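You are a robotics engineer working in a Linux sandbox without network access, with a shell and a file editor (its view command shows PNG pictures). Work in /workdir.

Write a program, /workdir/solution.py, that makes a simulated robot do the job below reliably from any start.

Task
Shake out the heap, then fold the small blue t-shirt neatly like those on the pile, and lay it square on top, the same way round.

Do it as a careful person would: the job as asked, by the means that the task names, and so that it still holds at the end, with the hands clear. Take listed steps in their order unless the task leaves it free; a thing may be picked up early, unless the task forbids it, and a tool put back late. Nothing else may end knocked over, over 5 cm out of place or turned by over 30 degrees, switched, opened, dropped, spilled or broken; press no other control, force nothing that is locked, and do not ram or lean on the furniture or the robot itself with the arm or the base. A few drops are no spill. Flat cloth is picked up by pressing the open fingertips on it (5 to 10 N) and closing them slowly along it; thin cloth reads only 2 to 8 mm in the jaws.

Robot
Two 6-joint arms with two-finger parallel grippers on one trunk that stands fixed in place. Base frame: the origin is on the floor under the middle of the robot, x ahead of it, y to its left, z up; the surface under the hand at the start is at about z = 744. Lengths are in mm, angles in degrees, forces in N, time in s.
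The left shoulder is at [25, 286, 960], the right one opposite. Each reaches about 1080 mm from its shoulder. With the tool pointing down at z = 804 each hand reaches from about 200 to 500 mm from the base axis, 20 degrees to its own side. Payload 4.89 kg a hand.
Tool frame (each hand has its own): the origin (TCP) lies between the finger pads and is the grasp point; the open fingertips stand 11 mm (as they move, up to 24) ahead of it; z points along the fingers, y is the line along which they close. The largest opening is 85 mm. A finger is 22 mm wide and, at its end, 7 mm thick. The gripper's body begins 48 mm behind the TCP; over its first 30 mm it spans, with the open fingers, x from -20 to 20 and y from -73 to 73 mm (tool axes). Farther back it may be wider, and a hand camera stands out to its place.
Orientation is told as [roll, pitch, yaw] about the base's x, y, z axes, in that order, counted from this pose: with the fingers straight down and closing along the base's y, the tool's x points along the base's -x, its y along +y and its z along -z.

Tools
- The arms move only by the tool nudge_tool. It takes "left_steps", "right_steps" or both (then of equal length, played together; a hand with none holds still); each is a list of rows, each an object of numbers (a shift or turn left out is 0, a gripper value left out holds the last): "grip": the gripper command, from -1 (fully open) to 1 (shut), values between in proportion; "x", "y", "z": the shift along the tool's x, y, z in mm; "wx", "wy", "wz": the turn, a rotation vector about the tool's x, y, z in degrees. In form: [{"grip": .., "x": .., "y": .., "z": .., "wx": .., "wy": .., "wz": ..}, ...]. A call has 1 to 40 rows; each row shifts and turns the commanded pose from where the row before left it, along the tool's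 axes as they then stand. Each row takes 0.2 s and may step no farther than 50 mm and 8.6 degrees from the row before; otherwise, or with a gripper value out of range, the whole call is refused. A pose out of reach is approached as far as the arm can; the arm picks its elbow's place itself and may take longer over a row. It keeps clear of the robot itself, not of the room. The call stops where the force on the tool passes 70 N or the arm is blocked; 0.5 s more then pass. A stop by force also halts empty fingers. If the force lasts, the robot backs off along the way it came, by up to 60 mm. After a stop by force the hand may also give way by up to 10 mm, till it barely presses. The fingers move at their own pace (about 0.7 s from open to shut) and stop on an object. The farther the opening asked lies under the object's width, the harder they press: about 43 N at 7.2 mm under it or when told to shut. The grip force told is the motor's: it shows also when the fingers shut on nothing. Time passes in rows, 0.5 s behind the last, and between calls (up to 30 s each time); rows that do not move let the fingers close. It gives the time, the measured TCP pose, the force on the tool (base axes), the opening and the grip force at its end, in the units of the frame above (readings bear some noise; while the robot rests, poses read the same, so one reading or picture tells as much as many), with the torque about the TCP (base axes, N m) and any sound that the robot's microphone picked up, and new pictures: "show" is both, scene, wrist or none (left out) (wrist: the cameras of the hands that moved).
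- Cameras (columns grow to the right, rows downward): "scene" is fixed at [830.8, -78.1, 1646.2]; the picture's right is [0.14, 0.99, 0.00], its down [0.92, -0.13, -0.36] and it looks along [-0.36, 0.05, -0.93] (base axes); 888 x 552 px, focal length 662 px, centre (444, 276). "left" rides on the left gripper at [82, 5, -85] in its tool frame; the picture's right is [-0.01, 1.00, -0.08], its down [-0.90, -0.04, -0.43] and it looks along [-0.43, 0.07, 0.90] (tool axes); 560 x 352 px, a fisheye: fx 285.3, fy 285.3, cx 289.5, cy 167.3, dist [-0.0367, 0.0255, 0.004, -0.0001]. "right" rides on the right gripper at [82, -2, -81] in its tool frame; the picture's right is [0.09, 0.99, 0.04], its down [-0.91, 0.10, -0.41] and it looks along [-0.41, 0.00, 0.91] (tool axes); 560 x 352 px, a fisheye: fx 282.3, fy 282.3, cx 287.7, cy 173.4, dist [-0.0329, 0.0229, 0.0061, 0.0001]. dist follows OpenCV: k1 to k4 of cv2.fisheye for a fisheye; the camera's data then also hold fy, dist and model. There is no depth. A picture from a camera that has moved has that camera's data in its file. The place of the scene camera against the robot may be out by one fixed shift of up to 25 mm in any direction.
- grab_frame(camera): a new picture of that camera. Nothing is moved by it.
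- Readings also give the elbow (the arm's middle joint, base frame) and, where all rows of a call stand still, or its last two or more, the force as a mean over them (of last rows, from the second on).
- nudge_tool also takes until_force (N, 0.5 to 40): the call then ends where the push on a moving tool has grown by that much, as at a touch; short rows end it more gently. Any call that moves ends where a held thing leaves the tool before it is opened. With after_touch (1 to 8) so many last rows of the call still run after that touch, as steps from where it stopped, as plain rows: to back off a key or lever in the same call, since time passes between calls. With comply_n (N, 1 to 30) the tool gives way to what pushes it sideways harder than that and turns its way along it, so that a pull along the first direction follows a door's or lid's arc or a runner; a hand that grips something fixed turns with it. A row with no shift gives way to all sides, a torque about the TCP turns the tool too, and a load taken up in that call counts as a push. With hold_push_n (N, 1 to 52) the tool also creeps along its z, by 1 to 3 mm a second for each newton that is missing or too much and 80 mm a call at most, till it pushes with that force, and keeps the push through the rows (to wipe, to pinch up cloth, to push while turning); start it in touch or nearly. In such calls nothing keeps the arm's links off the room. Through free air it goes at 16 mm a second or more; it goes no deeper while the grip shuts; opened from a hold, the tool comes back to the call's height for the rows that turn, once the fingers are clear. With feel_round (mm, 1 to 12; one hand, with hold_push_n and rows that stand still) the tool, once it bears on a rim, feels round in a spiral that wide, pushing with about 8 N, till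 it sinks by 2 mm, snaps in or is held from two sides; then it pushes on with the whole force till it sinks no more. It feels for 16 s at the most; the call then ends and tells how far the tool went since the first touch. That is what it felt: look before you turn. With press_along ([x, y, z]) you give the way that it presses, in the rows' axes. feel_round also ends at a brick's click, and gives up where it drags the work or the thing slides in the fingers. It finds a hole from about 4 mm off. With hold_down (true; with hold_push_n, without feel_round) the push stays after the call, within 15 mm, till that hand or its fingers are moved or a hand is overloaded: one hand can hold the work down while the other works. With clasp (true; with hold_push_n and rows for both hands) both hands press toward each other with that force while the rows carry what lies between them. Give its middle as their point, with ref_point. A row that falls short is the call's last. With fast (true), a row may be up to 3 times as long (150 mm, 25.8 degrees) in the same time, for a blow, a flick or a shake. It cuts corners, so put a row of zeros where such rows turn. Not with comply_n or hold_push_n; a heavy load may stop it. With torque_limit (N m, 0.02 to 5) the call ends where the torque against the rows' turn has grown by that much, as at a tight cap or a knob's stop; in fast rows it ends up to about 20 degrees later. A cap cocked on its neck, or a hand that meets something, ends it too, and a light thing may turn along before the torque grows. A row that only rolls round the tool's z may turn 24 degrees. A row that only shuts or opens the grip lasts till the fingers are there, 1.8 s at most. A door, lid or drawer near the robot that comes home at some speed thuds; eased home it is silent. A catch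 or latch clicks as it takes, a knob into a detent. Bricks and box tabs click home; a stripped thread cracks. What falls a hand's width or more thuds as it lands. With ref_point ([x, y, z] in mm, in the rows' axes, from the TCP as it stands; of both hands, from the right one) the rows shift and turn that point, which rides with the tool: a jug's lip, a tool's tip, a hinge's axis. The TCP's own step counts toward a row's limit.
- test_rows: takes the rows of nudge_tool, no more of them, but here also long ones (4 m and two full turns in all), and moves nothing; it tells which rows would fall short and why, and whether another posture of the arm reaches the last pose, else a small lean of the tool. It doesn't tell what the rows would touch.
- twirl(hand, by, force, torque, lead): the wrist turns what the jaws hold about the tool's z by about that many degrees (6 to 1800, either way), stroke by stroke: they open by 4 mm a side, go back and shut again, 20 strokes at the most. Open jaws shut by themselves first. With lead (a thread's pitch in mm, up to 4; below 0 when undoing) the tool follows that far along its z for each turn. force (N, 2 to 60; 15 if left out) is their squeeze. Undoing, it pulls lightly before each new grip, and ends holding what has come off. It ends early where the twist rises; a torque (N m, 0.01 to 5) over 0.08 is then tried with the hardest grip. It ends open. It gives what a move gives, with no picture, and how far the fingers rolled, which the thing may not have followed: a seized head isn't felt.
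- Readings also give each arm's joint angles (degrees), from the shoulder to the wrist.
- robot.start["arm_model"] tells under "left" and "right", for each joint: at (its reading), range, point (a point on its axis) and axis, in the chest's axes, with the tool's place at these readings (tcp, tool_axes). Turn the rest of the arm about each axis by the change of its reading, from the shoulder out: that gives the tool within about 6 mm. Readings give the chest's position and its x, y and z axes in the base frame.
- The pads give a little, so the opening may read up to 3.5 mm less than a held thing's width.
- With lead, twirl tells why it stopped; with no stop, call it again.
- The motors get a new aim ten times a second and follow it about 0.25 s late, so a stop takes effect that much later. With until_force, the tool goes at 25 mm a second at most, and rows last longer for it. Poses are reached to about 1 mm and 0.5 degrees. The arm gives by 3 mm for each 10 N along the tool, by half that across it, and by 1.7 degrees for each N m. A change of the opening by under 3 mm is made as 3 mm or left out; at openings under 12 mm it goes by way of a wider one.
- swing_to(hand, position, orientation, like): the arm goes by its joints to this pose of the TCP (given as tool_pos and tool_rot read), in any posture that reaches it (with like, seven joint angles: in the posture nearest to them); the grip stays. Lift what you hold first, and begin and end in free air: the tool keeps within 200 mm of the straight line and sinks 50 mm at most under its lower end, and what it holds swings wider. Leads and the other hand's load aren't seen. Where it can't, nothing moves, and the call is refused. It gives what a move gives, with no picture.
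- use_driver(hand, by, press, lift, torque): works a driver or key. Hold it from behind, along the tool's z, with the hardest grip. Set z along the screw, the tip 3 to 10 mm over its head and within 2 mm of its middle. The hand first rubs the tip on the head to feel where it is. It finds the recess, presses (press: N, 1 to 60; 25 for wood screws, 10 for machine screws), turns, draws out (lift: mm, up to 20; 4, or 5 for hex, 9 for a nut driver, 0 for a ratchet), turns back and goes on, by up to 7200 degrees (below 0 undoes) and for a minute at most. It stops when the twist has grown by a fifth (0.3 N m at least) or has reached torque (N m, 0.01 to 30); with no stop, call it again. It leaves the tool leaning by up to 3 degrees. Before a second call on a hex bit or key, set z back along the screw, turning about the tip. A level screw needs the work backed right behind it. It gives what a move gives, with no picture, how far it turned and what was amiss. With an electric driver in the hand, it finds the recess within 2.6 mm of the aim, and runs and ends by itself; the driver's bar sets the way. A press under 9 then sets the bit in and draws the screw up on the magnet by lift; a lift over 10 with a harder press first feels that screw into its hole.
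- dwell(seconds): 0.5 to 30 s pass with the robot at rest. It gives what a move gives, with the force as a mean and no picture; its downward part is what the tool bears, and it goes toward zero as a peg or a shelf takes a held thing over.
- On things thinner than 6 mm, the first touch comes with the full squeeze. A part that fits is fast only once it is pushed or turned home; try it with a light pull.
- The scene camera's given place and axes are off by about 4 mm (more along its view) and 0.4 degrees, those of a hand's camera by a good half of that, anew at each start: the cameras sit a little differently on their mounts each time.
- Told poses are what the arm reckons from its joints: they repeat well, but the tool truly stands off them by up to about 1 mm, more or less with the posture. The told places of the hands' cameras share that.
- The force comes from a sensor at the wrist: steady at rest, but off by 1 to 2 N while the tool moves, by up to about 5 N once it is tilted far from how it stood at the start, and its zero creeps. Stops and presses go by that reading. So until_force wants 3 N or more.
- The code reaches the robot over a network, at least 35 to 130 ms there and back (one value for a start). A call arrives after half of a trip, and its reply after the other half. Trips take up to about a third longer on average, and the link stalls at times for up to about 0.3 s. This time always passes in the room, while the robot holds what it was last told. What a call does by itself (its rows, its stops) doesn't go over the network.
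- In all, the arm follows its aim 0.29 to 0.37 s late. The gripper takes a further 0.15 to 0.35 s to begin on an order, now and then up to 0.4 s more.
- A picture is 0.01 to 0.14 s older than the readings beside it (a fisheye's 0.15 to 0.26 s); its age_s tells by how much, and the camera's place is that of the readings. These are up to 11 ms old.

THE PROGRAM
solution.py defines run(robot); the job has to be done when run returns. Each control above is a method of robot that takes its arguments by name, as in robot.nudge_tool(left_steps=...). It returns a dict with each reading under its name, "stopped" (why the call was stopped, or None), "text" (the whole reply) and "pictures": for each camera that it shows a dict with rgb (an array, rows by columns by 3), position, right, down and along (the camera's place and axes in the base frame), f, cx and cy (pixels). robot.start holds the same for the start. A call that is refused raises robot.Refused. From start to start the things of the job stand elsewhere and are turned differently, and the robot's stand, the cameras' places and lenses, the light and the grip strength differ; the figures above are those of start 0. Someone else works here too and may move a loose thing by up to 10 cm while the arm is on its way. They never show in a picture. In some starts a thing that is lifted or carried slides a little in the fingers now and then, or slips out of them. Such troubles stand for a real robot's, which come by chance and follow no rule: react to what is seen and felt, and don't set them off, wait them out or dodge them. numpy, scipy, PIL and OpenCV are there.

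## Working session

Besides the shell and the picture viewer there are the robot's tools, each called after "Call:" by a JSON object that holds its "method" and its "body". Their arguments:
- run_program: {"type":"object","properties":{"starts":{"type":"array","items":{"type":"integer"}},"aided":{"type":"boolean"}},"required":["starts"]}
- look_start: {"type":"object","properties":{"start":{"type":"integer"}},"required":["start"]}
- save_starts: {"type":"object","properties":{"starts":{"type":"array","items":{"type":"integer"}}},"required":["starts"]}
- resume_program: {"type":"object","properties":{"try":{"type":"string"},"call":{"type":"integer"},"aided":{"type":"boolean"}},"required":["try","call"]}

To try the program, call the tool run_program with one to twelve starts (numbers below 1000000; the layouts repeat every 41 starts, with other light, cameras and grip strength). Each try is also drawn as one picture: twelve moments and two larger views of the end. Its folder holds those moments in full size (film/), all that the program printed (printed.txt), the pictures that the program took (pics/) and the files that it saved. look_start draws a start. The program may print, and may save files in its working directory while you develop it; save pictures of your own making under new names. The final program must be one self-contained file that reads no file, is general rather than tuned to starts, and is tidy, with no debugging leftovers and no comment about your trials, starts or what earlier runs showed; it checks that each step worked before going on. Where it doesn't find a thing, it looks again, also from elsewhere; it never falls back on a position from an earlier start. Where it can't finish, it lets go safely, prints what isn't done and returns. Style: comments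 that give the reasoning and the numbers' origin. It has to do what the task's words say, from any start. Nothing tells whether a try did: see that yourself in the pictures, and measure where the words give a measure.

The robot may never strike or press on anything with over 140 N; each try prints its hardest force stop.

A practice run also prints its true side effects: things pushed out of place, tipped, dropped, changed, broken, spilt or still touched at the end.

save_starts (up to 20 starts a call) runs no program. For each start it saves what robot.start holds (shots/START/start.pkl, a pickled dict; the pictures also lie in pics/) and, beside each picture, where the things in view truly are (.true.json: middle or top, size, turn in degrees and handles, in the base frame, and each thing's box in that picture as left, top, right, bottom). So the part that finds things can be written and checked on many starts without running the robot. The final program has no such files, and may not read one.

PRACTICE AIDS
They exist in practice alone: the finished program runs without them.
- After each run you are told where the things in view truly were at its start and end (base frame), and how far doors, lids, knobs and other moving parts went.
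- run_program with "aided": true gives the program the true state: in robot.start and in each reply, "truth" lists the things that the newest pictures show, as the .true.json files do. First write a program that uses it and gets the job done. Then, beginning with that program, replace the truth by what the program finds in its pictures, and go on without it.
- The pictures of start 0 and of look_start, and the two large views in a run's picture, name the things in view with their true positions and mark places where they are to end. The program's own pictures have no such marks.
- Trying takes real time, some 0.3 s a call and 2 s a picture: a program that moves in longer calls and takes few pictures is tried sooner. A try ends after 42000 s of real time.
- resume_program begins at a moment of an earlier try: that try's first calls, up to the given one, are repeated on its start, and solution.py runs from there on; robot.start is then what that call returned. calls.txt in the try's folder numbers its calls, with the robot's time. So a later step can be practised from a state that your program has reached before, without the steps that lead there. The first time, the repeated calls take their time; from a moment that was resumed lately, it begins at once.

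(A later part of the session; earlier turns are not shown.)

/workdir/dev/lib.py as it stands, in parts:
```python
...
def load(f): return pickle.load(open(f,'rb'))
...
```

```bash
cd /workdir; cat src/h_look.py src/i_lay.py src/j_spread.py
```

```text
# ---------------------------------------------------------------- finding things

WORK_MIDDLE = np.array([520.0, 480.0])  # free table that both hands reach


def squareness(cloth):
    return cloth.area / np.prod(cv2.minAreaRect(cloth.rim.astype(np.float32))[1])


class Looker(Handler):
    """Keeps track of the pile and of the shirt, with the left hand's camera."""

    pile = pile_top = expected = None

    def free_arms(self):
        """The right hand starts beside or over the airer: it rises and swings about its base."""
        self.play([[[560, 400, 1150, 0, 0, 0], self.aim[RIGHT]]])
        turns = np.arange(2.5, 55 - self.reply["right_joint angles"][0], 2.5)
        path = np.tile(self.aim, (len(turns) + 1, 1, 1))
        for pose, turn in zip(path[:, RIGHT], turns):
            pose[:3] = turned(pose[:3] - ARM_BASE, turn) + ARM_BASE + UP * np.interp(turn, [0, 5, 20], [0, 55, 150])
            pose[5] += turn
        path[-1, RIGHT] = PARKED
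        self.play(path)

    def prepare(self):
        """Finds the table, the airer, the pile and the heap."""
        if norm(self.aim[RIGHT, :2] - PARKED[:2]) > 50:
            self.free_arms()
        cams = [*self.robot.start["pictures"].values(), self.aim_camera(np.array([620, 330, 1200]), (-10, -60))]
        self.feel_table(WORK_MIDDLE)
        self.planner.airer = find_airer(cams, self.table)
        for at in ([570, 100], [680, 150], [560, 300]):
            cloths = self.things(self.shots(at, 540), 30)
            pile = max((c for c in cloths if c.print_area > 1500), key=squareness, default=None)
            heap = max((c for c in cloths if c is not pile), key=lambda c: c.area, default=None)
            if pile and heap:
                break
        else:
            raise Trouble("the pile and the heap were not both found")
        self.expected = heap.middle
        self.pile, self.pile_top = self.find_pile(pile.middle)

    def shots(self, at, height):
        """Two pictures from one eye point over a place; each shows what the fingers hide in the other."""
        eye = np.array([*at, self.table + height])
        return [(self.aim_camera(eye, (lean, 0)), self.aim.copy()) for lean in (-24, 4)]

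    def things(self, shots, level):
        view = TopView(shots, self.table + level)
        return [Cloth(view, with_print(part)) for mask in view.cloths() for part in parted(mask)]

    def find_pile(self, near, rim_level=None):
        """The pile's outline and its height: that where two lines of sight to the print cross."""
        def pile_in(shots, level):
            found = [c for c in self.things(shots, level) if c.print_area > 1500 and norm(c.middle - near) < 150]
            if not found:
                raise Trouble("no print shows on top of the pile")
            return min(found, key=lambda c: norm(c.middle - near))

        eyes, marks = [], []
        for offset in ([0, 200], [0, 0]):
            shots = self.shots(near + offset, 400)
            pile = pile_in(shots, 40)
            near = pile.middle
            eyes.append(shots[0][0]["position"] - self.table * UP)
            marks.append([*pile.printed.mean(0), 40])
        sights = np.subtract(marks, eyes)
        shares = np.linalg.lstsq(sights.T, eyes[1] - eyes[0], rcond=None)[0]
        top = (eyes[0] + shares[0] * sights[0])[2]
        pile = pile_in(shots, rim_level or top - 4)
        return Oblong(pile, heading(pile.middle - pile.printed.mean(0))), top

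    def from_pile(self, points):
        return norm(np.maximum(abs(self.pile.local(points)) - [self.pile.length / 2, self.pile.width / 2], 0))

    def pile_moved(self, shots):
        """Whether the pictures show bare wood where the pile was."""
        view = TopView(shots, self.table + self.pile_top)
        was = (abs(self.pile.local(view.points)) < [self.pile.length / 2 - 22, self.pile.width / 2 - 14]).all(-1)
        patches, _ = ndi.label(ndi.binary_opening(view.seen & (view.blue < 0.6 * view.wood), iterations=3))
        wood = (patches > 0) & (np.bincount(patches.ravel())[patches] * CELL ** 2 > 10000)  # prints are smaller
        return (was & wood).sum() * CELL ** 2 > 1000

    def find_shirt(self, level=4.0, height=440, folded=False):
        """The largest blue thing beside the pile, outlined at that level; None if there is none."""
        for nearer, higher in ((20, 0), (70, 80), (0, 140), (20, 100)):
            shots = self.shots(self.expected - [nearer, 0], height + higher)
            if self.pile_moved(shots):
                self.pile, self.pile_top = self.find_pile(self.pile.origin)
            view, eye = TopView(shots, self.table + level), shots[0][0]["position"]
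            foot = self.pile.place(self.pile.rim * 1.12)  # the shirts under the top one lie a little off
            tall = self.pile_top + 60  # the shirt itself may lie there
            top = foot + (foot - eye[:2]) * (tall - level) / (eye[2] - self.table - tall)
            mask = max(view.cloths(without=np.vstack([foot, top])), key=np.sum, default=None)
            shirt = None if mask is None else Cloth(view, with_print(mask) if folded else mask)
            self.expected = shirt.middle if shirt else WORK_MIDDLE
            if shirt and shirt.whole:
                break
        return shirt


# ---------------------------------------------------------------- laying with two hands

class Laying:
    """How a shirt that hangs between the hands is laid down. Distances count from where the hands
    end, toward the side where the cloth then lies. course is the hands' way as (distance, height).
    ground lists (distance, toward the left hand) points that must be on free table, later the pairs
    of points that the hands must reach afterwards; angles are the headings allowed from hand to hand."""

    def __init__(self, course, ground=(), later=(), angles=(), lean=30.0):
        self.course, self.lean, self.angles = np.array(course, float), lean, angles
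        self.ground = resampled(np.array(ground, float), 50) if ground else None
        self.later = np.reshape(later, (-1, 3))


# A planned two-handed carry; at the pose numbered top the cloth hangs over the site.
Carry = collections.namedtuple("Carry", "cost path top site")


def pair_poses(middles, spans, first_angle):
    """Both hands' poses from those of the point between them, whose spin is the pair's turn."""
    half = np.zeros(middles.shape)
    half[..., :2] = np.moveaxis(toward(first_angle + middles[..., 5]), 0, -1) * np.asarray(spans)[..., None] / 2
    return np.stack([middles + half, middles - half], -2)


SHARES = np.linspace(0, 1, 11)[:, None]


def arch(grip, goal, height, leans, top):
    """A hand's track for a fold. On its two straight slopes the lifted cloth hangs plumb,
    so that it doesn't pull at what lies. top is its greatest height as a share of its length."""
    heights = np.minimum(np.minimum(SHARES, 1 - SHARES), top) * norm(goal - grip) + height * SHARES
    return np.hstack([grip + SHARES * (goal - grip), heights, leans, 0 * SHARES])


class Layer(Looker):
    """Picks a shirt up at two points and lays it down anew."""

    def sites(self, laying, span, side):
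        """Free places for a laying, the handiest first, as frames at the hands' end."""
        grid = np.array(list(itertools.product(range(310, 800, 20), range(140, 600, 20), laying.angles)), float)

        def placed(points):
            trails, lines = toward(grid[:, 2] - 90 * side).T[:, None], toward(grid[:, 2]).T[:, None]
            return grid[:, None, :2] + points[:, :1] * trails + points[:, 1:] * lines

        ground = placed(laying.ground)  # the table's near edge runs at x = 220 to 300
        grid = grid[((ground[..., 0] > 295) & (self.from_pile(ground) > 45)).all(1)]
        middles = np.zeros((len(grid), len(laying.course), 6))
        middles[..., :2] = placed(laying.course * [1, 0])
        middles[..., 2], middles[..., 5] = laying.course[:, 1], grid[:, 2:]
        later = np.zeros((len(grid), len(laying.later), 6))
        later[..., :2], later[..., 2] = placed(laying.later), laying.later[:, 2]
        poses = np.concatenate([pair_poses(middles, span, 0.0), later.reshape(len(grid), -1, 2, 6)], 1)
        weight = np.where(poses[0, :, 0, 2] > 20, 0.3, 1)  # in the air, leaning does no harm
        poses[..., 2] += self.table
        poses[..., 5] = [-45, 90]  # the cameras away from each other
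        short = norm(self.planner.shortfall(poses.reshape(-1, 2, 6))).reshape(len(grid), -1)
        ranked = grid[np.argsort(norm(weight * short) + 0.4 * abs(grid[:, 2] - np.mean(laying.angles)))]
        while len(ranked):
            yield Frame(ranked[0, :2], ranked[0, 2] - 90 * side)
            ranked = ranked[norm((ranked - ranked[0]) * [1, 1, 4]) > 50]

    def pair_plans(self, left, right, closings, trail, laying, twists, span=None):
        """Ways to pinch at two points and to lay down with the cloth on the side that trail now
        points to. span is the hands' distance by then, if they are to pull the cloth taut."""
        angle, apart = 85 + wrap(heading(left - right) - 85), norm(left - right)
        if abs(angle - 85) > 130:  # the arms would cross
            return
        side = np.sign(trail @ toward(angle - 90))
        for site in itertools.islice(self.sites(laying, span or apart, side), 6):
            swing = 85 + wrap(site.angle + 90 * side - 85) - angle
            course = np.array([[*site.place([d, 0]), h, 0, 0, swing] for d, h in laying.course])
            course[-1, 3:5] = laying.lean * toward(site.angle)
            lift = filled([[*(left + right) / 2, 0, 0, 0, 0], course[0]])
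            middles = np.vstack([lift, filled(course)[1:]])
            poses = pair_poses(middles, np.where(np.arange(len(middles)) < len(lift), apart, span or apart), angle)
            plan = self.plan_carry({h: poses[:, h] for h in BOTH}, dict(zip(BOTH, closings)), twists)
            if plan:
                yield Carry(*plan, len(lift), site)
                if plan[0] < 300:
                    return

    def lay(self, path, hands, speed=225.0):
        """Follows the path and lets go before its last pose."""
        self.play(path[:-1], speed)
        self.check_hold(hands)
        self.set_jaws(hands, LET_GO)
        self.play(path[-1:], speed)

    def recover(self, trouble):
        """What a hand still holds is taken back the way it came, and the hands rise."""
        print(f"A step failed: {trouble}.")
        self.settle()
        widths = self.reading("grip_width")
        if ((0.8 < widths) & (widths < LET_GO - 4)).any():
            back = self.way[max(1, abs(self.way - self.aim).sum((1, 2)).argmin()):0:-1].copy()
            back[..., 2] = np.maximum(back[..., 2], self.table + 15)
            self.expected = back[-1, back[-1, :, 2] < self.table + 100, :2].mean(0)
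            with contextlib.suppress(Trouble):
                self.play(back, 150)
        self.set_jaws(BOTH, LET_GO)
        with contextlib.suppress(Trouble):
            self.play([self.shifted(self.aim[:, 2] < self.table + 130, HOVER * UP)])


def cheapest(plans):
    plan = min(plans, key=lambda plan: plan.cost, default=None)
    if plan is None:
        raise OutOfReach("the shirt is out of the two hands' reach")
    return plan


# ---------------------------------------------------------------- shaking out

# Each laying starts with the hem of what hangs just clear of the table and goes farther
# than it sinks, so that the table's drag pulls the cloth smooth.
ROUGH_LAYING = Laying([(400, 410), (380, 350), (50, 40), (0, 10)],
                      both_sides([(0, 0), (0, 250), (150, 230), (320, 160)]), angles=range(70, 121, 10), lean=0)
HEM_LAYING = Laying([(470, 445), (450, 405), (45, 38), (0, 10)],
                    both_sides([(0, 0), (0, 156), (200, 156), (300, 235), (420, 80)]), angles=range(60, 101, 10))
SWAP_LAYING = Laying([(200, 440), (250, 220), (45, 38), (0, 10)], both_sides([(0, 0), (0, 156), (300, 200)]),
                     [(10, -145, 0), (10, 145, 0)], range(-20, 11, 10))


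class Spreader(Layer):
    """Gets the shirt from any state to lying flat and face up."""

    def leaned_clear(self, path):
        """The same places, with the hands leaned as far as the arms' room asks."""
        path = np.array(path)
        return self.planner.refine(path, path, np.tile([Planner.FIXED] * 3 + [0.1] * 3, (len(path), 2, 1)))[0]

    def shake(self, hands, sideways):
        one, other, top = self.leaned_clear([self.shifted(hands, [*side * sideways, -45 * abs(side)]) for side in (1, -1, 0)])
        if abs(top - self.aim).max() > 3:
            self.play([top])
        self.play([one, one, other, other] * 2 + [top] * 4, fast=True)
        self.check_hold(hands)

    def draw_out(self, spots, level=0.0):
        """Lifts the shirt by the first of the (place, way in) spots in reach, shakes it and draws it
        out along the table. With a level, the jaws shut at that height and don't press."""
        top = np.array([560, 330])
        for grip, inward in spots:
            lift = filled([[*grip, level, 0, 0, 0], [*(0.75 * grip + 0.25 * top), 300 + 2 * level, 0, 0, 0], [*top, 560, 0, 0, 0]])
            down = filled([lift[-1], [500, 280, 470, 0, 0, 0], [490, 690, 70, 0, 0, 0], [490, 760, 10, 0, 0, 0]])
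            plan = self.plan_carry({LEFT: np.vstack([lift, down[1:]])}, {LEFT: heading(inward)}, (0, -45, 45, 90))
            if plan:
                break
        else:
            raise OutOfReach("no edge of the shirt is in reach")
        path = plan[1]
        if level:
            self.way = path
            self.travel(path[0], opening={LEFT: 50})
            self.play(path[1:2], speed=60)
            self.set_jaws([LEFT], 0)
        else:
            self.pinch(path, [LEFT], 40, 25)
        self.expected = WORK_MIDDLE + [0, 50]
        self.play(path[2:len(lift) + 1])
        self.check_hold([LEFT])
        self.shake([LEFT], np.array([0, 65]))
        self.lay(path[len(lift) + 1:], [LEFT])

    def draw_out_by_rim(self, shirt, tips):
        """Takes a tip that is clear of the pile; a shirt that has none is plucked off the pile."""
        spots = [(tip + 20 * shirt.inward(tip), shirt.inward(tip)) for tip in tips if self.from_pile(tip) > 60]
        if spots:
            self.draw_out(spots)
        else:
            self.draw_out([(self.pile.place([-60, 0]), toward(self.pile.angle))], self.pile_top + 10)

    def spread(self, plan, opening, height, feel_taut=False):
        """Lifts the shirt by two points, pulls it taut between them, shakes it and lays it out."""
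        self.pinch(plan.path, BOTH, opening, height)
        self.play(plan.path[2:plan.top + 1])
        self.check_hold(BOTH)
        line, down = unit(self.aim[LEFT, :3] - self.aim[RIGHT, :3]), plan.path[plan.top + 1:].copy()
        if feel_taut:
            wide = down[0].copy()
            wide[LEFT, :3] += 55 * line
            self.play(self.leaned_clear([wide]), speed=25, until_force=3)
            # 3 N stretch the knit by some 8 mm, which it is given back.
            down[:, LEFT, :3] += (np.subtract(*(self.aim - down[0])[:, :3]) @ line - 8) * line
            down = self.leaned_clear(down)
        self.play(down[:1], speed=100)
        self.shake(BOTH, 25 * turned(line[:2], 90))
        self.held, self.trail = down[-2, :, :2], toward(plan.site.angle)
        self.expected = self.held.mean(0) + 180 * self.trail
        self.lay(down[1:], BOTH)

    def spread_roughly(self, shirt, tips):
        """Gives the hand that took the first tip."""
        inward = np.array([shirt.inward(tip) for tip in tips])
        grips = tips + 20 * inward
        order = [0, 1] if (tips[0] - tips[1]) @ toward(75) > 0 else [1, 0]
        left, right = grips[order]
        plans = self.pair_plans(left, right, [heading(v) for v in inward[order]], turned(unit(left - right), 90),
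                                ROUGH_LAYING, (0, -45, 45, 90), span=445)
        self.spread(cheapest(plans), 40, 20, feel_taut=True)
        return order[0]

    def spread_by_hem(self, shirt, hem, laying, flips):
        """Lays the shirt out from the corners of its hem, turned over or not as flips allows."""
        outward = turned(unit([[-1, -1], [-1, 1]]), hem.angle)
        grips = [shirt.nearest(corner + 30 * out) - 14 * out
                 for corner, out in zip(hem.place([[0, -HALF_BODY], [0, HALF_BODY]]), outward)]
        # The jaws close square to the hem; held otherwise, it rolls up.
        plans = [plan for left, right in (grips[::-1] if flip else grips for flip in flips)
                 for plan in self.pair_plans(left, right, [hem.angle] * 2, turned(unit(left - right), 90),
                                             laying, (0, -35, 35, 90), span=2 * HALF_BODY - 24)]
        self.spread(cheapest(plans), 32, 12)

    def find_hem(self, shirt, last):
        """The hem trails behind a shirt that was held by its ends, and leads one that was held by it."""
        for misfit, hem in shirt.matches(HEM):
            if last in ("ends", "apex", "apex again"):
                fits = misfit < (12 if shirt.area > 90000 else 7) and toward(hem.angle) @ self.trail < -0.7
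            elif last in ("turned", "laid"):
                fits = misfit < 12 and toward(hem.angle) @ self.trail > 0.7
            else:
                fits = misfit < 5 and last != "stuck"
            if fits:
                return hem
        return None

    def lay_flat(self):
        """Works from whatever can be gripped toward the hem's corners: one tip, the two ends of the
        drawn-out shirt, the point that then hangs lowest, the hem. Gives the shirt, its hem and its yoke."""
        last, hand, layings, misses = None, None, 0, 0
        for _ in range(16):
            shirt = self.find_shirt()
            hem = shirt and self.find_hem(shirt, last)
            face_up = hem and shirt.print_area > (3000 if last == "laid" else 1000)
            try:
                if last == "laid" and face_up:
                    for misfit, yoke in shirt.matches(YOKE):
                        if misfit < 5 and (abs(hem.local(yoke.origin) - [LENGTH, 0]) < [22, 45]).all():
                            return shirt, hem, yoke
                if last == "turned" and hem:
                    self.spread_by_hem(shirt, hem, HEM_LAYING, [not face_up])
                    last, layings = "laid", layings + 1
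                elif hem and not (last == "laid" and layings % 3 == 0):  # what three layings don't cure needs a new start
                    # With the hem pointing away from the robot, either hand can take either corner next.
                    self.spread_by_hem(shirt, hem, SWAP_LAYING, [False, True])
                    last = "turned"
                elif shirt and last in ("ends", "apex"):
                    apex, line = shirt.rim[(shirt.rim @ self.trail).argmax()], unit(np.subtract(*self.held))
                    ends = [shirt.nearest(self.held[LEFT] + 40 * line), shirt.nearest(self.held[RIGHT] - 40 * line)]
                    other = max(ends, key=lambda end: norm(end - apex)) if last == "ends" else ends[hand]
                    hand = self.spread_roughly(shirt, np.array([apex, other]))
                    last = "apex" if last == "ends" else "apex again"
                elif shirt and (last == "drawn again" or last == "drawn" and norm(np.subtract(*shirt.ends())) > 400):
                    self.spread_roughly(shirt, shirt.ends())
                    last = "ends"
                elif shirt and last == "drawn":
                    self.draw_out_by_rim(shirt, sorted(shirt.ends(), key=lambda end: end[1]))
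                    last = "drawn again"
                else:
                    self.draw_out_by_rim(shirt, np.roll(shirt.tips(), -misses, 0) if shirt else [])
                    last = "drawn"
            except Trouble as trouble:
                self.recover(trouble)
                last = "stuck" if isinstance(trouble, OutOfReach) else None
                misses += 1
                if misses == 4:
                    break
        raise Trouble("the shirt did not come to lie flat")
```

```bash
cd /workdir; cat src/k_fold.py; cat dev/mk.sh; cat dev/e10.py; cat dev/e11.py
```

```text
# ---------------------------------------------------------------- folding and stacking

# The later pairs: the top of the second fold's arch, the shoulders, the hem.
FLAP_LAYING = Laying([(365, 360), (350, 325), (45, 45), (0, 12)],
                     [(-15, -200), (-15, 205), (230, 205), (230, -40), (320, -110), (150, -245)],
                     [(161, 190, 50), (161, -100, 95), (10, -195, 0), (135, -195, 0), (10, 210, 0), (135, 210, 0)],
                     range(-40, 6, 5))
HALF_FOLDED = 89.0  # half the width of the shirts on the pile
SCOOP = 25.0  # leaned this far, the outer finger gets under a fold
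TOE = 10.0
ATTEMPTS = 6


def demand(what, **limits):
    """Raises unless each measure, given as (value, least, most), is within its limits."""
    missed = [f"{name} {value:.0f}" for name, (value, least, most) in limits.items() if not least <= value <= most]
    if missed:
        raise Trouble(f"{what} ({', '.join(missed)})")


class Folder(Spreader):
    """Folds like the pile: both sides behind, then in half with the collar on top."""

    def look_again(self, level, height=440, folded=False):
        shirt = self.find_shirt(level, height, folded)
        if not shirt:
            raise Trouble("the shirt is not in view")
        return shirt

    def fold_over(self, choices, inward, opening, sweep):
        """Pinches an edge, closing along inward, and follows the first pair of tracks in reach."""
        for slack, tracks in itertools.product((SLACK, 20), choices):
            plan = self.plan_carry(dict(enumerate(tracks)), dict.fromkeys(BOTH, heading(inward)), (0, -20, 20), slack)
            if plan:
                self.pinch(plan[1], BOTH, opening, 16, sweep * inward)
                self.lay(plan[1][2:], BOTH, 150)
                return
        raise OutOfReach("the fold is out of reach")

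    def fold_first_side(self, shirt, hem, yoke):
        """Lifted by the ends of its fold line, the side falls against the back. The shirt is laid face
        down. Gives the frame of that line."""
        left = shirt.nearest(hem.place([0, HALF_FOLDED])) + 11 * toward(hem.angle)  # half a finger's width in
        right = yoke.place([-35, HALF_FOLDED + 3])
        trail = turned(unit(right - left), 90)
        plan = cheapest(self.pair_plans(left, right, [heading(trail)] * 2, trail, FLAP_LAYING, (0, -25, 25)))
        self.pinch(plan.path, BOTH, 32, 12)
        self.expected = plan.site.place([140, 0])
        self.play(plan.path[2:plan.top + 1], 180)
        self.check_hold(BOTH)
        self.lay(plan.path[plan.top + 1:], BOTH, 180)
        return Frame(plan.site.origin, plan.site.angle - 90)

    def check_first_side(self, held):
        """Gives the shirt and its folded edge, which heads for the collar."""
        shirt = self.look_again(4)
        along, aside = held.local(shirt.rim).T
        fold = np.argsort(np.where(abs(along) < 165, aside, np.inf))[:160]  # the rim between the grips
        slope, offset = np.polyfit(along[fold], aside[fold], 1)
        edge = Frame(held.place([0, offset]), held.angle + np.degrees(np.arctan(slope)))
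        collar = min((edge.local(frame.origin) for misfit, frame in shirt.matches(COLLAR) if misfit < 3),
                     key=lambda place: norm(place - [230, HALF_FOLDED]), default=np.zeros(2))
        rim = edge.local(shirt.rim)
        free_side = rim[abs(rim[:, 0] + 85) < 90, 1].max(initial=0)  # a pleat across the back swings it out
        demand("the first fold is uneven", bend=(np.ptp(aside[fold] - slope * along[fold]), 0, 22),
               collar=(collar[1] - HALF_FOLDED, -20, 10), span=(np.ptp(aside) - HALF_SPAN, 0, HALF_FOLDED + 25),
               side=(free_side - HALF_BODY - HALF_FOLDED, -20, 12))
        return shirt, edge

    def fold_second_side(self, seen, deeper):
        """Lays hem corner and sleeve over, so that the collar is left in the middle. The edges' loops make
        the strip some 20 mm narrower than the pile; it spreads by as much when it is carried there."""
        shirt, edge = seen
        rim, over = edge.local(shirt.rim), toward(edge.angle - 90)
        corner, tip = rim[(rim @ [-1, 1]).argmax()], rim[rim[:, 1].argmax()]
        line = self.pile.width - 8
        lines = np.array([min(line, corner[1] - 64), line])  # a flap under 64 mm springs open again
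        grips = np.array([corner + [13, -12 - deeper], tip + [0, -18 - deeper]])
        goals = np.c_[grips[:, 0], 2 * lines - grips[:, 1] + 4]
        self.fold_over([[arch(grip, goal, 18, -30 * SHARES ** 2 * over, top)
                         for grip, goal, top in zip(edge.place(grips), edge.place(goals), (0.42, low))]
                        for low in (0.35, 0.25, 0.17)], over, 32, 0)
        self.expected = edge.place([15, line / 2])
        return edge.angle

    def check_strip(self, angle):
        strip = Oblong(self.look_again(10), angle)
        demand("the second fold is uneven", width=(strip.width - self.pile.width, -34, 5),
               length=(strip.length - LENGTH, -20, 35), taper=(strip.taper, -32, 32), bulge=(strip.bulge, 0, 14))
        return strip

    def fold_in_half(self, strip, deeper):
        """Lays the shoulders onto the hem. The hands lean a little as they pinch, so that the outer
        fingers are down on the table while the inner ones stand on the layers."""
        back, lanes = -toward(strip.angle), np.array([[0, -1], [0, 1]]) * (strip.width / 2 - 18)
        grips = np.array([strip.edge(lane, [1, 0]) for lane in lanes]) - [25 + deeper, 0]
        hem = np.mean([strip.edge(lane, [-1, 0])[0] for lane in lanes])
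        goals = np.c_[hem + strip.length / 2 - grips[:, 0], grips[:, 1]]
        self.fold_over([[arch(grip, goal, 22, (8 * (1 - SHARES) - 25 * SHARES ** 2) * back, top)
                         for grip, goal in zip(strip.place(grips), strip.place(goals))] for top in (0.42, 0.3)],
                       back, 36, 8)
        self.expected = strip.place([-strip.length / 4, 0])
        return strip.angle + 180

    def check_packet(self, angle):
        """The print shows whether the front is centred and the halves are equal. The packet may look
        short, as a collar that stands up here falls flat once it hangs."""
        packet = Oblong(self.look_again(18, 380, True), angle)
        what = "the folded shirt is not neat"
        demand(what, print=(100 * len(packet.printed) / len(self.pile.printed), 60, 170))
        front, aside = packet.print_place() - self.pile.print_place()
        demand(what, length=(packet.length - self.pile.length, -40, 22), width=(packet.width - self.pile.width, -30, 12),
               taper=(packet.taper, -35, 35), bulge=(packet.bulge, 0, 15), fill=(100 * packet.fill, 86, 104),
               front=(front, -14, 22), aside=(aside, -14, 14))
        return packet

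    def plan_stacking(self, packet, grips, inset):
        """The hands peel the packet off the table, let its collar end down on the pile's and sink back
        at 45 degrees, so that nothing slides."""
        (left, right), hang = grips, self.pile.length - 30  # the rest is in the jaws
        start, swing = grips.mean(0), wrap(self.pile.angle + 90 - heading(left - right))
        course = [[*self.pile.place([ahead + inset - self.pile.length / 2, 2]), self.pile_top + over, 0, 0, swing]
                  for ahead, over in ((hang + 10, hang + 55), (hang, hang), (40, 40), (0, 20))]
        lift = filled([[*start, 0, 0, 0, 0], [*start + 130 * toward(packet.angle), course[0][2], 0, 0, 0], course[0]])
        middles = np.vstack([lift, filled(course, 30)[1:]])
        poses = pair_poses(middles, norm(left - right), heading(left - right))
        # The sides hang as the fingers point: rolled outward, a hand would fan its side's flap out.
        toe_in = TOE * np.minimum(np.arange(len(poses)) / 4, 1)
        for steadiness in (0.5, 0.3, 0.15, 0):
            plans = []
            for flatter in (0, 0.17):  # degrees per mm of height: held flat, the right wrist stays behind the airer
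                poses[..., 3:5] = [turned([[pitch, -toe], [pitch, toe]], packet.angle + turn)
                                   for pitch, toe, turn in zip(SCOOP + flatter * middles[:, 2], toe_in, middles[:, 5])]
                plan = self.plan_carry({h: poses[:, h] for h in BOTH}, dict.fromkeys(BOTH, packet.angle),
                                       (0, -20, 20), steadiness=steadiness)
                if plan:
                    plans.append(Carry(plan[0] + 60 * bool(flatter), plan[1], len(lift), self.pile))
            if plans:
                return cheapest(plans)
        raise OutOfReach("the pile is out of the two hands' reach")

    def stack(self, packet, deeper):
        """Hanging by the corners of its fold, the packet pulls itself smooth."""
        self.pile, self.pile_top = self.find_pile(self.pile.origin)
        lanes = np.array([[0, 1], [0, -1]]) * (packet.width / 2 - 20)
        grips = np.array([packet.edge(lane, [-1, 0]) for lane in lanes]) + [18 + deeper, 0]
        _, path, top, _ = self.plan_stacking(packet, packet.place(grips), 20 + deeper)
        self.pinch(path, BOTH, 44, 24, 10 * toward(packet.angle), 8)
        if self.reading("grip_width").min() < 4.2 and not deeper:  # all layers read 4.5 to 8 mm
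            raise Trouble("only the outer layers are in the jaws")
        self.play(path[2:top + 1], 120)
        self.check_hold(BOTH)
        if self.pile_moved([(self.picture(hand), self.aim) for hand in HANDS]):
            raise Trouble("the pile has been moved")
        self.expected = self.pile.origin
        self.lay(path[top + 1:], BOTH, 80)

    def check_stack(self):
        """The limits are the brief's 25 mm, less what the camera may be out by."""
        stack, top = self.find_pile(self.pile.origin, self.pile_top + 15)
        rim = self.pile.local(stack.place(stack.rim))
        beyond = np.array([self.pile.rim.min(0) - rim.min(0), rim.max(0) - self.pile.rim.max(0)])
        along, aside = self.pile.local(stack.place(stack.printed.mean(0))) - self.pile.printed.mean(0)
        demand("the shirt is not square on the pile", height=(top - self.pile_top, 10, 40),
               overhang=(beyond.max(), -20, 18), longer=(beyond[:, 0].sum(), -20, 20), wider=(beyond[:, 1].sum(), -20, 20),
               along=(along, -20, 20), aside=(aside, -15, 15))

    def persist(self, check, step, known):
        """A step that fails is taken back and tried with a deeper grip, while the shirt passes its check."""
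        for deeper in (0, 5, 10):
            seen = check(known)
            try:
                return step(seen, deeper)
            except Trouble as trouble:
                self.recover(trouble)
        raise Trouble("a step failed three times")

    def fold_and_stack(self):
        held = self.fold_first_side(*self.lay_flat())
        angle = self.persist(self.check_first_side, self.fold_second_side, held)
        angle = self.persist(self.check_strip, self.fold_in_half, angle)
        self.persist(self.check_packet, self.stack, angle)
        self.check_stack()


def run(robot):
    job = Folder(robot, TABLE_GUESS)
    for _ in range(ATTEMPTS):
        try:
            if not job.pile:
                job.prepare()
            job.fold_and_stack()
            print("The shirt lies folded on the pile.")
            return
        except Trouble as trouble:
            job.recover(trouble)
    print("Not done: the shirt does not lie neatly folded on the pile.")
cd /workdir/dev; cat ../src/[a-y]_*.py dbg.py keys.py "$@" > ../solution.py
def sides(b,c,h=150): dump('side',cams=[b.aim_camera(np.array([*(c+d),b.table+h+50]),l) for d,l in(([0,230],(-20,-55)),)])
wrapm(Folder,'check_strip',after=lambda s,r,*a:tr(s,'strip',r))
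wrapm(Folder,'check_packet',after=lambda s,r,*a:tr(s,'packet',r))
wrapm(Folder,'check_stack',after=lambda b,r:(tr(b,'result',b.pile),sides(b,b.pile.origin),log('DONE',b.reply['clock'])))
ATTEMPTS=2; LENIENT+=['square on the pile']
def sides(b,c,h=150): dump('side',cams=[b.aim_camera(np.array([*(c+d),b.table+h+50]),l) for d,l in(([0,230],(-20,-55)),)])
wrapm(Folder,'check_strip',after=lambda s,r,*a:tr(s,'strip',r))
wrapm(Folder,'check_packet',after=lambda s,r,*a:tr(s,'packet',r))
def pat(b):
    for spot in ([-80,50],[-80,-50],[40,-35],[40,35]):
        P=np.array([[[*b.pile.place(spot),b.table+b.pile_top+h,0,0,b.pile.angle],PARKED] for h in(75,55,5)]); P=b.leaned_clear(P)
        b.travel(P[0],opening={LEFT:30}); b.play(P[1:2]); b.play(P[2:],speed=25,until_force=3); b.play(P[:1]); b.picture('left'); t=_TRUTH.get('shirt')
        if t: log('PAT',spot,round(t['top_z']-b.table),round(t['centre'][2]-b.table,1))
def fini(b,r):
    tr(b,'result',b.pile); sides(b,b.pile.origin); log('DONE',b.reply['clock'])
    if _key(b.robot) in (0,2,5,8,13,6):
        with contextlib.suppress(Trouble): pat(b); sides(b,b.pile.origin); tr(b,'patted',b.pile)
wrapm(Folder,'check_stack',after=fini)
```

```bash
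cd /workdir/dev; cat fin.py | head -40; cat chk.sh; cat acts.sh; cat dbg.py; cat keys.py | head -20; ls /workdir/runs | tail -15
```

```text
"""fin.py RUN k..: packet on the table, the stack upright with the pile's outline, a side view"""
from prof import *
cols=[]
for k in sys.argv[2:]:
    r=f'{sys.argv[1]}_start{k}'; L=labels(r); N=list(L); b=state(r); f=lambda n:f'/workdir/runs/{r}/d{n:03d}_look.pkl'
    for c in [n for n in N if 'carry' in L[n]]:
        n=N[N.index(c)+3:][:2]
        if len(n)<2 or '!' in L[N[N.index(c)+2]]: continue
        d=load(f(c)); C=min(b.things(d['shots'],18),key=lambda c:norm(c.middle-d['shots'][0][0]['position'][:2])); o=Oblong(C,heading(C.middle-C.printed.mean(0)))
        mm=300/260; im=upright(f(n[1]),b.pile,52,mm=mm); cv2.polylines(im,[((b.pile.rim[:,::-1]+150)/mm).astype(np.int32)],True,(0,255,0),1)
        S=[cv2.resize(load(s)['cams'][0]['rgb'][0:260,160:420],(260,260)) for s in glob.glob(f'/workdir/runs/{r}/d{n[1]+1:03d}_side.pkl')]
        cols.append(grid([text(upright(f(c),o,18,mm=mm),f'{k}:{c}'),im]+S,1))
save(grid(cols,min(len(cols),int(os.environ.get('N',7)))))
R=$1; shift; for k in "$@"; do echo "== $k"; grep -hE "TR (result)|CHECK the (folded|shirt)" ../runs/${R}_start$k/log.txt | grep -v print= | sed 's/^\[[0-9]*s\] //; s/ box.*//; s/CHECK.*neat/  P/; s/CHECK.*pile/  S/; s/TR result//; s/own \(\[\[[^]]*\], \[[^]]*\]\).*neck,c/hem \1/' | cut -c1-200 | paste -s -d' '; done | paste - -
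# acts.sh RUN
for d in $(ls -d ../runs/$1_start* | sort -t t -k3 -n); do echo -n "${d##*start}: "; grep -hE "\] (ACT|TROUBLE|LATE|DONE)" $d/log.txt | sed 's/^\[[0-9]*s\] //; s/ACT \([a-z]*\).*/\1/; s/TROUBLE.*/!/' | paste -s -d' '; done
# ---- development logging
import time as _time, pickle as _pickle, os as _os, traceback as _tb
_LOG=open("log.txt","w"); _T0=_time.time(); _N=[0]; _TRUTH={}; _B=[None]; LENIENT=[]
np.set_printoptions(precision=1,suppress=True,linewidth=200)
def log(*a): print(f"[{_time.time()-_T0:.0f}s]",*a,flush=True,file=_LOG)
def _note(r):
    for t in r.get('truth') or []:
        if t['name'].startswith('small'): _TRUTH['shirt']=t
    P=[t for t in r.get('truth') or [] if t['name'].startswith('folded')]
    if P: _TRUTH['pile']=P
def dump(tag,**k):
    _N[0]+=1; _pickle.dump(dict(k,truth=dict(_TRUTH)),open(f'd{_N[0]:03d}_{tag}.pkl','wb')); log('dump',_N[0],tag)
def wrapm(cls,name,before=None,after=None):
    f=getattr(cls,name)
    def g(s,*a,**k):
        if before: before(s,*a,**k)
        r=f(s,*a,**k)
        if after: after(s,r,*a,**k)
        return r
    setattr(cls,name,g)
def _sent(s,_,rows,**o):
    _B[0]=s; r=s.reply; H=list(rows); m=s.measured()
    log(f"  clk {r['clock']} n={len(rows[H[0]])} {o or ''}",*[f"{'LR'[h]} {m[h].round(1).tolist()} F{s.reading('force')[h].tolist()} w{s.reading('grip_width')[h]}" for h in H],(r['stopped'] or '')[:70])
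wrapm(Body,'send',after=_sent)
def _pic(s,camera):
    _B[0]=s; r=s.robot.grab_frame(camera=camera); _note(r); return r['pictures'][camera]
Body.picture=_pic
wrapm(Looker,'shots',after=lambda s,r,*a:dump('look',shots=r,table=s.table))
wrapm(Looker,'pile_moved',after=lambda s,r,*a:r and log('pile_moved'))
wrapm(Body,'in_reach',after=lambda s,ok,path:ok or log('NOT IN REACH',path[[len(path)//2,-1]].round().tolist()))
wrapm(Handler,'plan_carry',after=lambda s,p,*a,**k:log('plan',p and (round(p[0]),p[1][[1,-2]].round().astype(int).tolist())))
def hook(s,tag): dump('hang_'+tag,left=s.picture('left'),right=s.picture('right'),scene=s.picture('scene'),aim=s.aim.copy())
def tr(b,tag,f=None):
    t=_TRUTH.get('shirt'); f=f or Frame([0,0],0); g=lambda P:np.c_[f.local(np.array(P)[:,:2]),np.array(P)[:,2]-b.table].round().astype(int).tolist()
    if t: log('TR',tag,'top',round(t['top_z']-b.table),'own',g(t['own_corners']),'neck,c',g([t['neck'],t['centre']]),'box',g(t['corners']))
    if tag=='result' and 'pile' in _TRUTH: log('TR pile',[(g([p['centre']]),g(p['corners'])) for p in _TRUTH['pile']])
wrapm(Looker,'find_pile',after=lambda s,r,*a:log('PILE',r[0].origin,*[round(float(x),1) for x in(r[0].angle,r[0].length,r[0].width,r[1])],'fill',round(r[0].fill,2),'print',r[0].printed.mean(0)))
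wrapm(Looker,'prepare',after=lambda s,r:(log('table',s.table,'bars',vars(s.planner.airer)),_pickle.dump(dict(table=s.table,airer=vars(s.planner.airer),pile=vars(s.pile),top=s.pile_top,shift=None),open('state.pkl','wb'))))
wrapm(Spreader,'find_hem',after=lambda s,r,shirt,last:log('HEM',last,bool(r),'area',shirt.area,'print',shirt.print_area,'whole',shirt.whole,[round(float(m[0]),1) for m in shirt.matches(HEM)[:2]],r and _TRUTH and r.local(np.array(_TRUTH['shirt']['own_corners'])[:2,:2]).round().tolist()))
def _act(name): return lambda s,*a,**k:log('ACT',name,s.reply['clock'])
for _n,_l in dict(draw_out='draw',spread_roughly='rough',fold_first_side='first',fold_second_side='second',fold_in_half='half',stack='carry').items(): wrapm(Folder,_n,before=_act(_l))
wrapm(Folder,'spread_by_hem',before=lambda s,sh,hem,l,fl:log('ACT','hem' if l is HEM_LAYING else 'swap',s.reply['clock'],fl))
wrapm(Folder,'recover',before=lambda s,t:log('TROUBLE',t,_tb.format_exc()))
_dm=demand
def demand(what,**l):
    log('CHECK',what,*[f"{n}={v:.0f}{'' if a<=v<=b else '!'}" for n,(v,a,b) in l.items()])
    if not any(w in what for w in LENIENT): _dm(what,**l)
def _key(r): return int(norm(np.array([[628, 134, 335, -197], [627, 282, 343, -182], [532, 178, 574, -272], [630, 157, 669, -334], [592, 328, 637, -216], [527, 191, 354, -160], [659, 274, 353, -161], [644, 392, 444, -166], [524, 344, 358, -148], [516, 222, 367, -125], [519, 211, 366, -127], [602, 237, 592, -258], [670, 266, 626, -364], [532, 178, 577, -311], [519, 212, 343, -181], [534, 291, 343, -182], [638, 322, 650, -267], [619, 192, 354, -160], [535, 168, 651, -298], [540, 300, 362, -140]])-[*r.start['left_tool_pos'][:2],*r.start['right_tool_pos'][:2]]).argmin())
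014_start94
014_start97
014_start99
015_start123
015_start125
015_start127
015_start128
015_start129
015_start131
015_start136
015_start137
015_start138
015_start139
015_start140
015_start179
```

```bash
cd /workdir/dev; for r in 014 015; do for d in $(ls -d ../runs/${r}_start*); do echo -n "${d##*start}: "; grep -hE "CHECK the (second|folded|shirt)|PILE" $d/log.txt | grep -v print= | sed 's/^\[[0-9]*s\] //' | awk '/^PILE/{if(!p){p=1; printf "ang %s ", $(NF-8)}; next} /second/{s=$7" "$9} /neat/{k=$8" "$9" "$10} /square/{printf "| %s ; %s ; %s %s %s %s ", s,k,$10,$11,$12,$13}'; echo; done; done | sed 's/width=/w/g; s/taper=/t/g; s/length=/l/g; s/height=/h/g; s/overhang=/o/g; s/longer=/L/g; s/wider=/W/g'
```

```text
101: ang -23.1 | w-19 t4 ; l-19 w-11 t-4 ; h35 o0 L-3 W-7 
82: ang -54.3 | w-20 t-3 ; l-8 w-11 t-1 ; h31 o10 L-1 W15 
83: ang 1.7 | w-18 t8 ; l-10 w-8 t-1 ; h31 o7 L-4 W5 
84: ang -12.5 | w-4 t-0 ; l-6 w0 t-3 ; h31 o16 L-6 W21! | w-9 t-5 ; l-1 w-6 t-7 ; h31 o9 L3 W8 
85: ang -3.3 | w-16 t-8 ; l-9 w-13 t-14 ; h34 o9 L5 W6 
86: ang 33.7 | w-7 t-8 ; l-12 w1 t3 ; h42 o15 L4 W17 
87: ang -1.4 | w-12 t7 ; l-12 w-3 t-21 ; h35 o14 L-4 W24! | w-7 t-0 ; l-12 w7 t-0 ; h33 o14 L-5 W22! | w-3 t6 ; l0 w5 t0 ; h33 o9 L-5 W16 
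88: ang 33.7 | w-16 t-5 ; l-9 w-5 t-27 ; h33 o12 L0 W16 
89: ang -7.4 | w-19 t-2 ; l-19 w-13 t-3 ; h32 o6 L0 W5 
94: ang -7.0 | w-11 t-7 ; l-14 w-9 t-9 ; h33 o6 L1 W9 
97: ang 58.7 | w-13 t4 ; l1 w-2 t7 ; h34 o54! L1 W65! 
99: ang 40.2 | w-17 t-4 ; l-18 w-5 t1 ; h31 o26! L5 W30! | w-19 t-2 ; l-0 w-2 t13 ; h33 o15 L2 W21! | w-15 t-10 ; l1 w-3 t1 ; h31 o20! L5 W17 | w-14 t-14 ; l4 w-2 t14 ; h29 o17 L1 W17 
123: ang -54.2 | w-15 t2 ; l-22 w-7 t-20 ; h31 o20! L-6 W27! 
125: ang -12.2 | w-20 t22 ; l-5 w-11 t3 ; h36 o5 L-5 W6 
127: ang 33.1 | w-19 t2 ; l-4 w-16 t-15 ; h31 o12 L-7 W9 
128: ang -2.0 | w-18 t-4 ; l-8 w-15 t-10 ; h29 o11 L-3 W6 
129: ang 33.6 | w-21 t9 ; l-12 w-15 t-8 ; h35 o11 L-1 W8 
131: ang -2.7 | w-11 t-8 ; l5 w-2 t-9 ; h37 o5 L11 W5 
136: ang 42.9 | w-24 t13 ; l-12 w-20 t-19 ; h32 o10 L7 W5 
137: ang -10.3 | w-27 t16 ; l-18 w-24 t-3 ; h33 o2 L-3 W-2 
138: ang 58.4 | w-21 t-3 ; l-7 w-15 t-11 ; h30 o14 L2 W24! 
139: ang 9.4 | w-22 t-6 ; l-1 w-14 t-3 ; h33 o6 L7 W0 
140: ang 40.2 | w-19 t-7 ; l2 w-18 t-5 ; h35 o5 L4 W-4 
179: ang 58.8 | w-9 t11 ; l-16 w-5 t-17 ; h31 o24! L-3 W42! 
```

```bash
cd /workdir/dev; for k in 137 136 140 139 125 138 123; do grep -hE "TR (result|pile)" ../runs/015_start$k/log.txt | sed 's/^\[[0-9]*s\] //' | cut -c1-420; done
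```

```text
TR result top 73 own [[104, 19, 51], [104, -22, 48], [14, 32, 48], [39, -55, 57]] neck,c [[84, -1, 56], [-5, 1, 52]] box [[104, 78, 43], [-99, 71, 47], [-100, -65, 48], [106, -58, 40]]
TR pile [([[-5, -3, 28]], [[88, 86, 35], [-113, 70, 26], [-121, -70, 28], [80, -99, 36]]), ([[-9, -9, 9]], [[86, 77, 0], [-115, 68, 8], [-127, -70, 10], [71, -109, 16]])]
TR result top 75 own [[108, 19, 60], [96, -42, 51], [40, 20, 50], [12, -69, 59]] neck,c [[83, -9, 57], [-4, -5, 54]] box [[78, -99, 57], [121, 55, 37], [-96, 82, 47], [-96, -75, 44]]
TR pile [([[-7, -3, 29]], [[78, -98, 37], [85, 89, 36], [-118, 68, 30], [-122, -72, 28]]), ([[-11, -9, 10]], [[71, -107, 17], [83, 79, 1], [-119, 66, 11], [-128, -74, 11]])]
TR result top 72 own [[98, 15, 55], [95, -5, 51], [35, 63, 48], [18, -55, 59]] neck,c [[103, -1, 54], [-1, 4, 53]] box [[102, -82, 62], [96, 88, 54], [-101, 84, 49], [-101, -78, 49]]
TR pile [([[1, 0, 29]], [[90, -93, 36], [116, 66, 33], [-114, 69, 32], [-114, -71, 32]]), ([[-4, -6, 9]], [[79, -103, 16], [88, 82, 0], [-115, 66, 13], [-121, -73, 12]])]
TR result top 73 own [[87, 28, 56], [94, 7, 53], [20, 43, 48], [32, -62, 53]] neck,c [[98, 2, 55], [-8, 4, 52]] box [[95, -82, 59], [92, 90, 69], [-104, 85, 48], [-99, -81, 47]]
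TR pile [([[-3, -1, 28]], [[87, -95, 36], [88, 93, 34], [-118, 66, 27], [-117, -73, 28]]), ([[-7, -7, 9]], [[78, -104, 16], [86, 81, 0], [-118, 65, 10], [-124, -74, 11]])]
TR result top 76 own [[102, 27, 56], [77, 1, 64], [29, 34, 49], [3, -65, 57]] neck,c [[87, 0, 62], [-11, 4, 53]] box [[97, 93, 43], [-97, 93, 49], [-102, -76, 47], [78, -86, 64]]
TR pile [([[-3, 2, 28]], [[89, 94, 34], [-116, 71, 27], [-117, -68, 28], [85, -93, 36]]), ([[-7, -4, 9]], [[86, 83, 0], [-116, 70, 10], [-124, -69, 11], [76, -103, 16]])]
TR result top 78 own [[101, 30, 48], [89, -8, 57], [42, 40, 58], [59, -27, 61]] neck,c [[99, -14, 58], [0, 3, 53]] box [[84, -98, 46], [91, 100, 67], [-95, 81, 44], [-95, -82, 42]]
TR pile [([[-4, -1, 29]], [[86, -94, 36], [83, 93, 35], [-119, 66, 28], [-117, -74, 28]]), ([[-8, -8, 10]], [[77, -104, 17], [82, 83, 1], [-118, 65, 10], [-123, -74, 11]])]
TR result top 79 own [[85, 26, 48], [74, -36, 57], [39, 5, 52], [40, -44, 66]] neck,c [[89, -9, 52], [-5, -4, 55]] box [[83, 94, 54], [-96, 89, 56], [-101, -82, 57], [78, -104, 70]]
TR pile [([[0, 1, 30]], [[90, 93, 36], [-115, 69, 32], [-115, -70, 30], [89, -93, 37]]), ([[-6, -6, 10]], [[88, 82, 18], [-115, 69, 13], [-122, -71, 12], [78, -103, 17]])]
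```

```bash
cd /workdir/dev; python3 - <<'E'
import pickle,glob
for k in (137,136,140):
    f=sorted(glob.glob(f'../runs/015_start{k}/d*_side.pkl'))[0]
    t=pickle.load(open(f,'rb'))['truth']
    print({a:b for a,b in t['shirt'].items() if a not in('corners','own_corners')})
print({a:b for a,b in t['pile'][0].items() if a not in('corners','own_corners')})
E
OMP_NUM_THREADS=1 python3 fin.py 015 137 136 140 127 138 123
```

```text
{'name': 'small blue t-shirt', 'centre': [464.0, 3.0, 783.0], 'top_z': 804.0, 'lies_open': 0.24, 'neck': [552.0, -12.0, 787.0]}
{'name': 'small blue t-shirt', 'centre': [392.0, -31.0, 799.0], 'top_z': 820.0, 'lies_open': 0.25, 'neck': [459.0, 25.0, 802.0]}
{'name': 'small blue t-shirt', 'centre': [438.0, -3.0, 796.0], 'top_z': 815.0, 'lies_open': 0.25, 'neck': [521.0, 60.0, 797.0]}
{'name': 'folded small t-shirt', 'centre': [442.0, -4.0, 772.0], 'top_z': 783.0}
```

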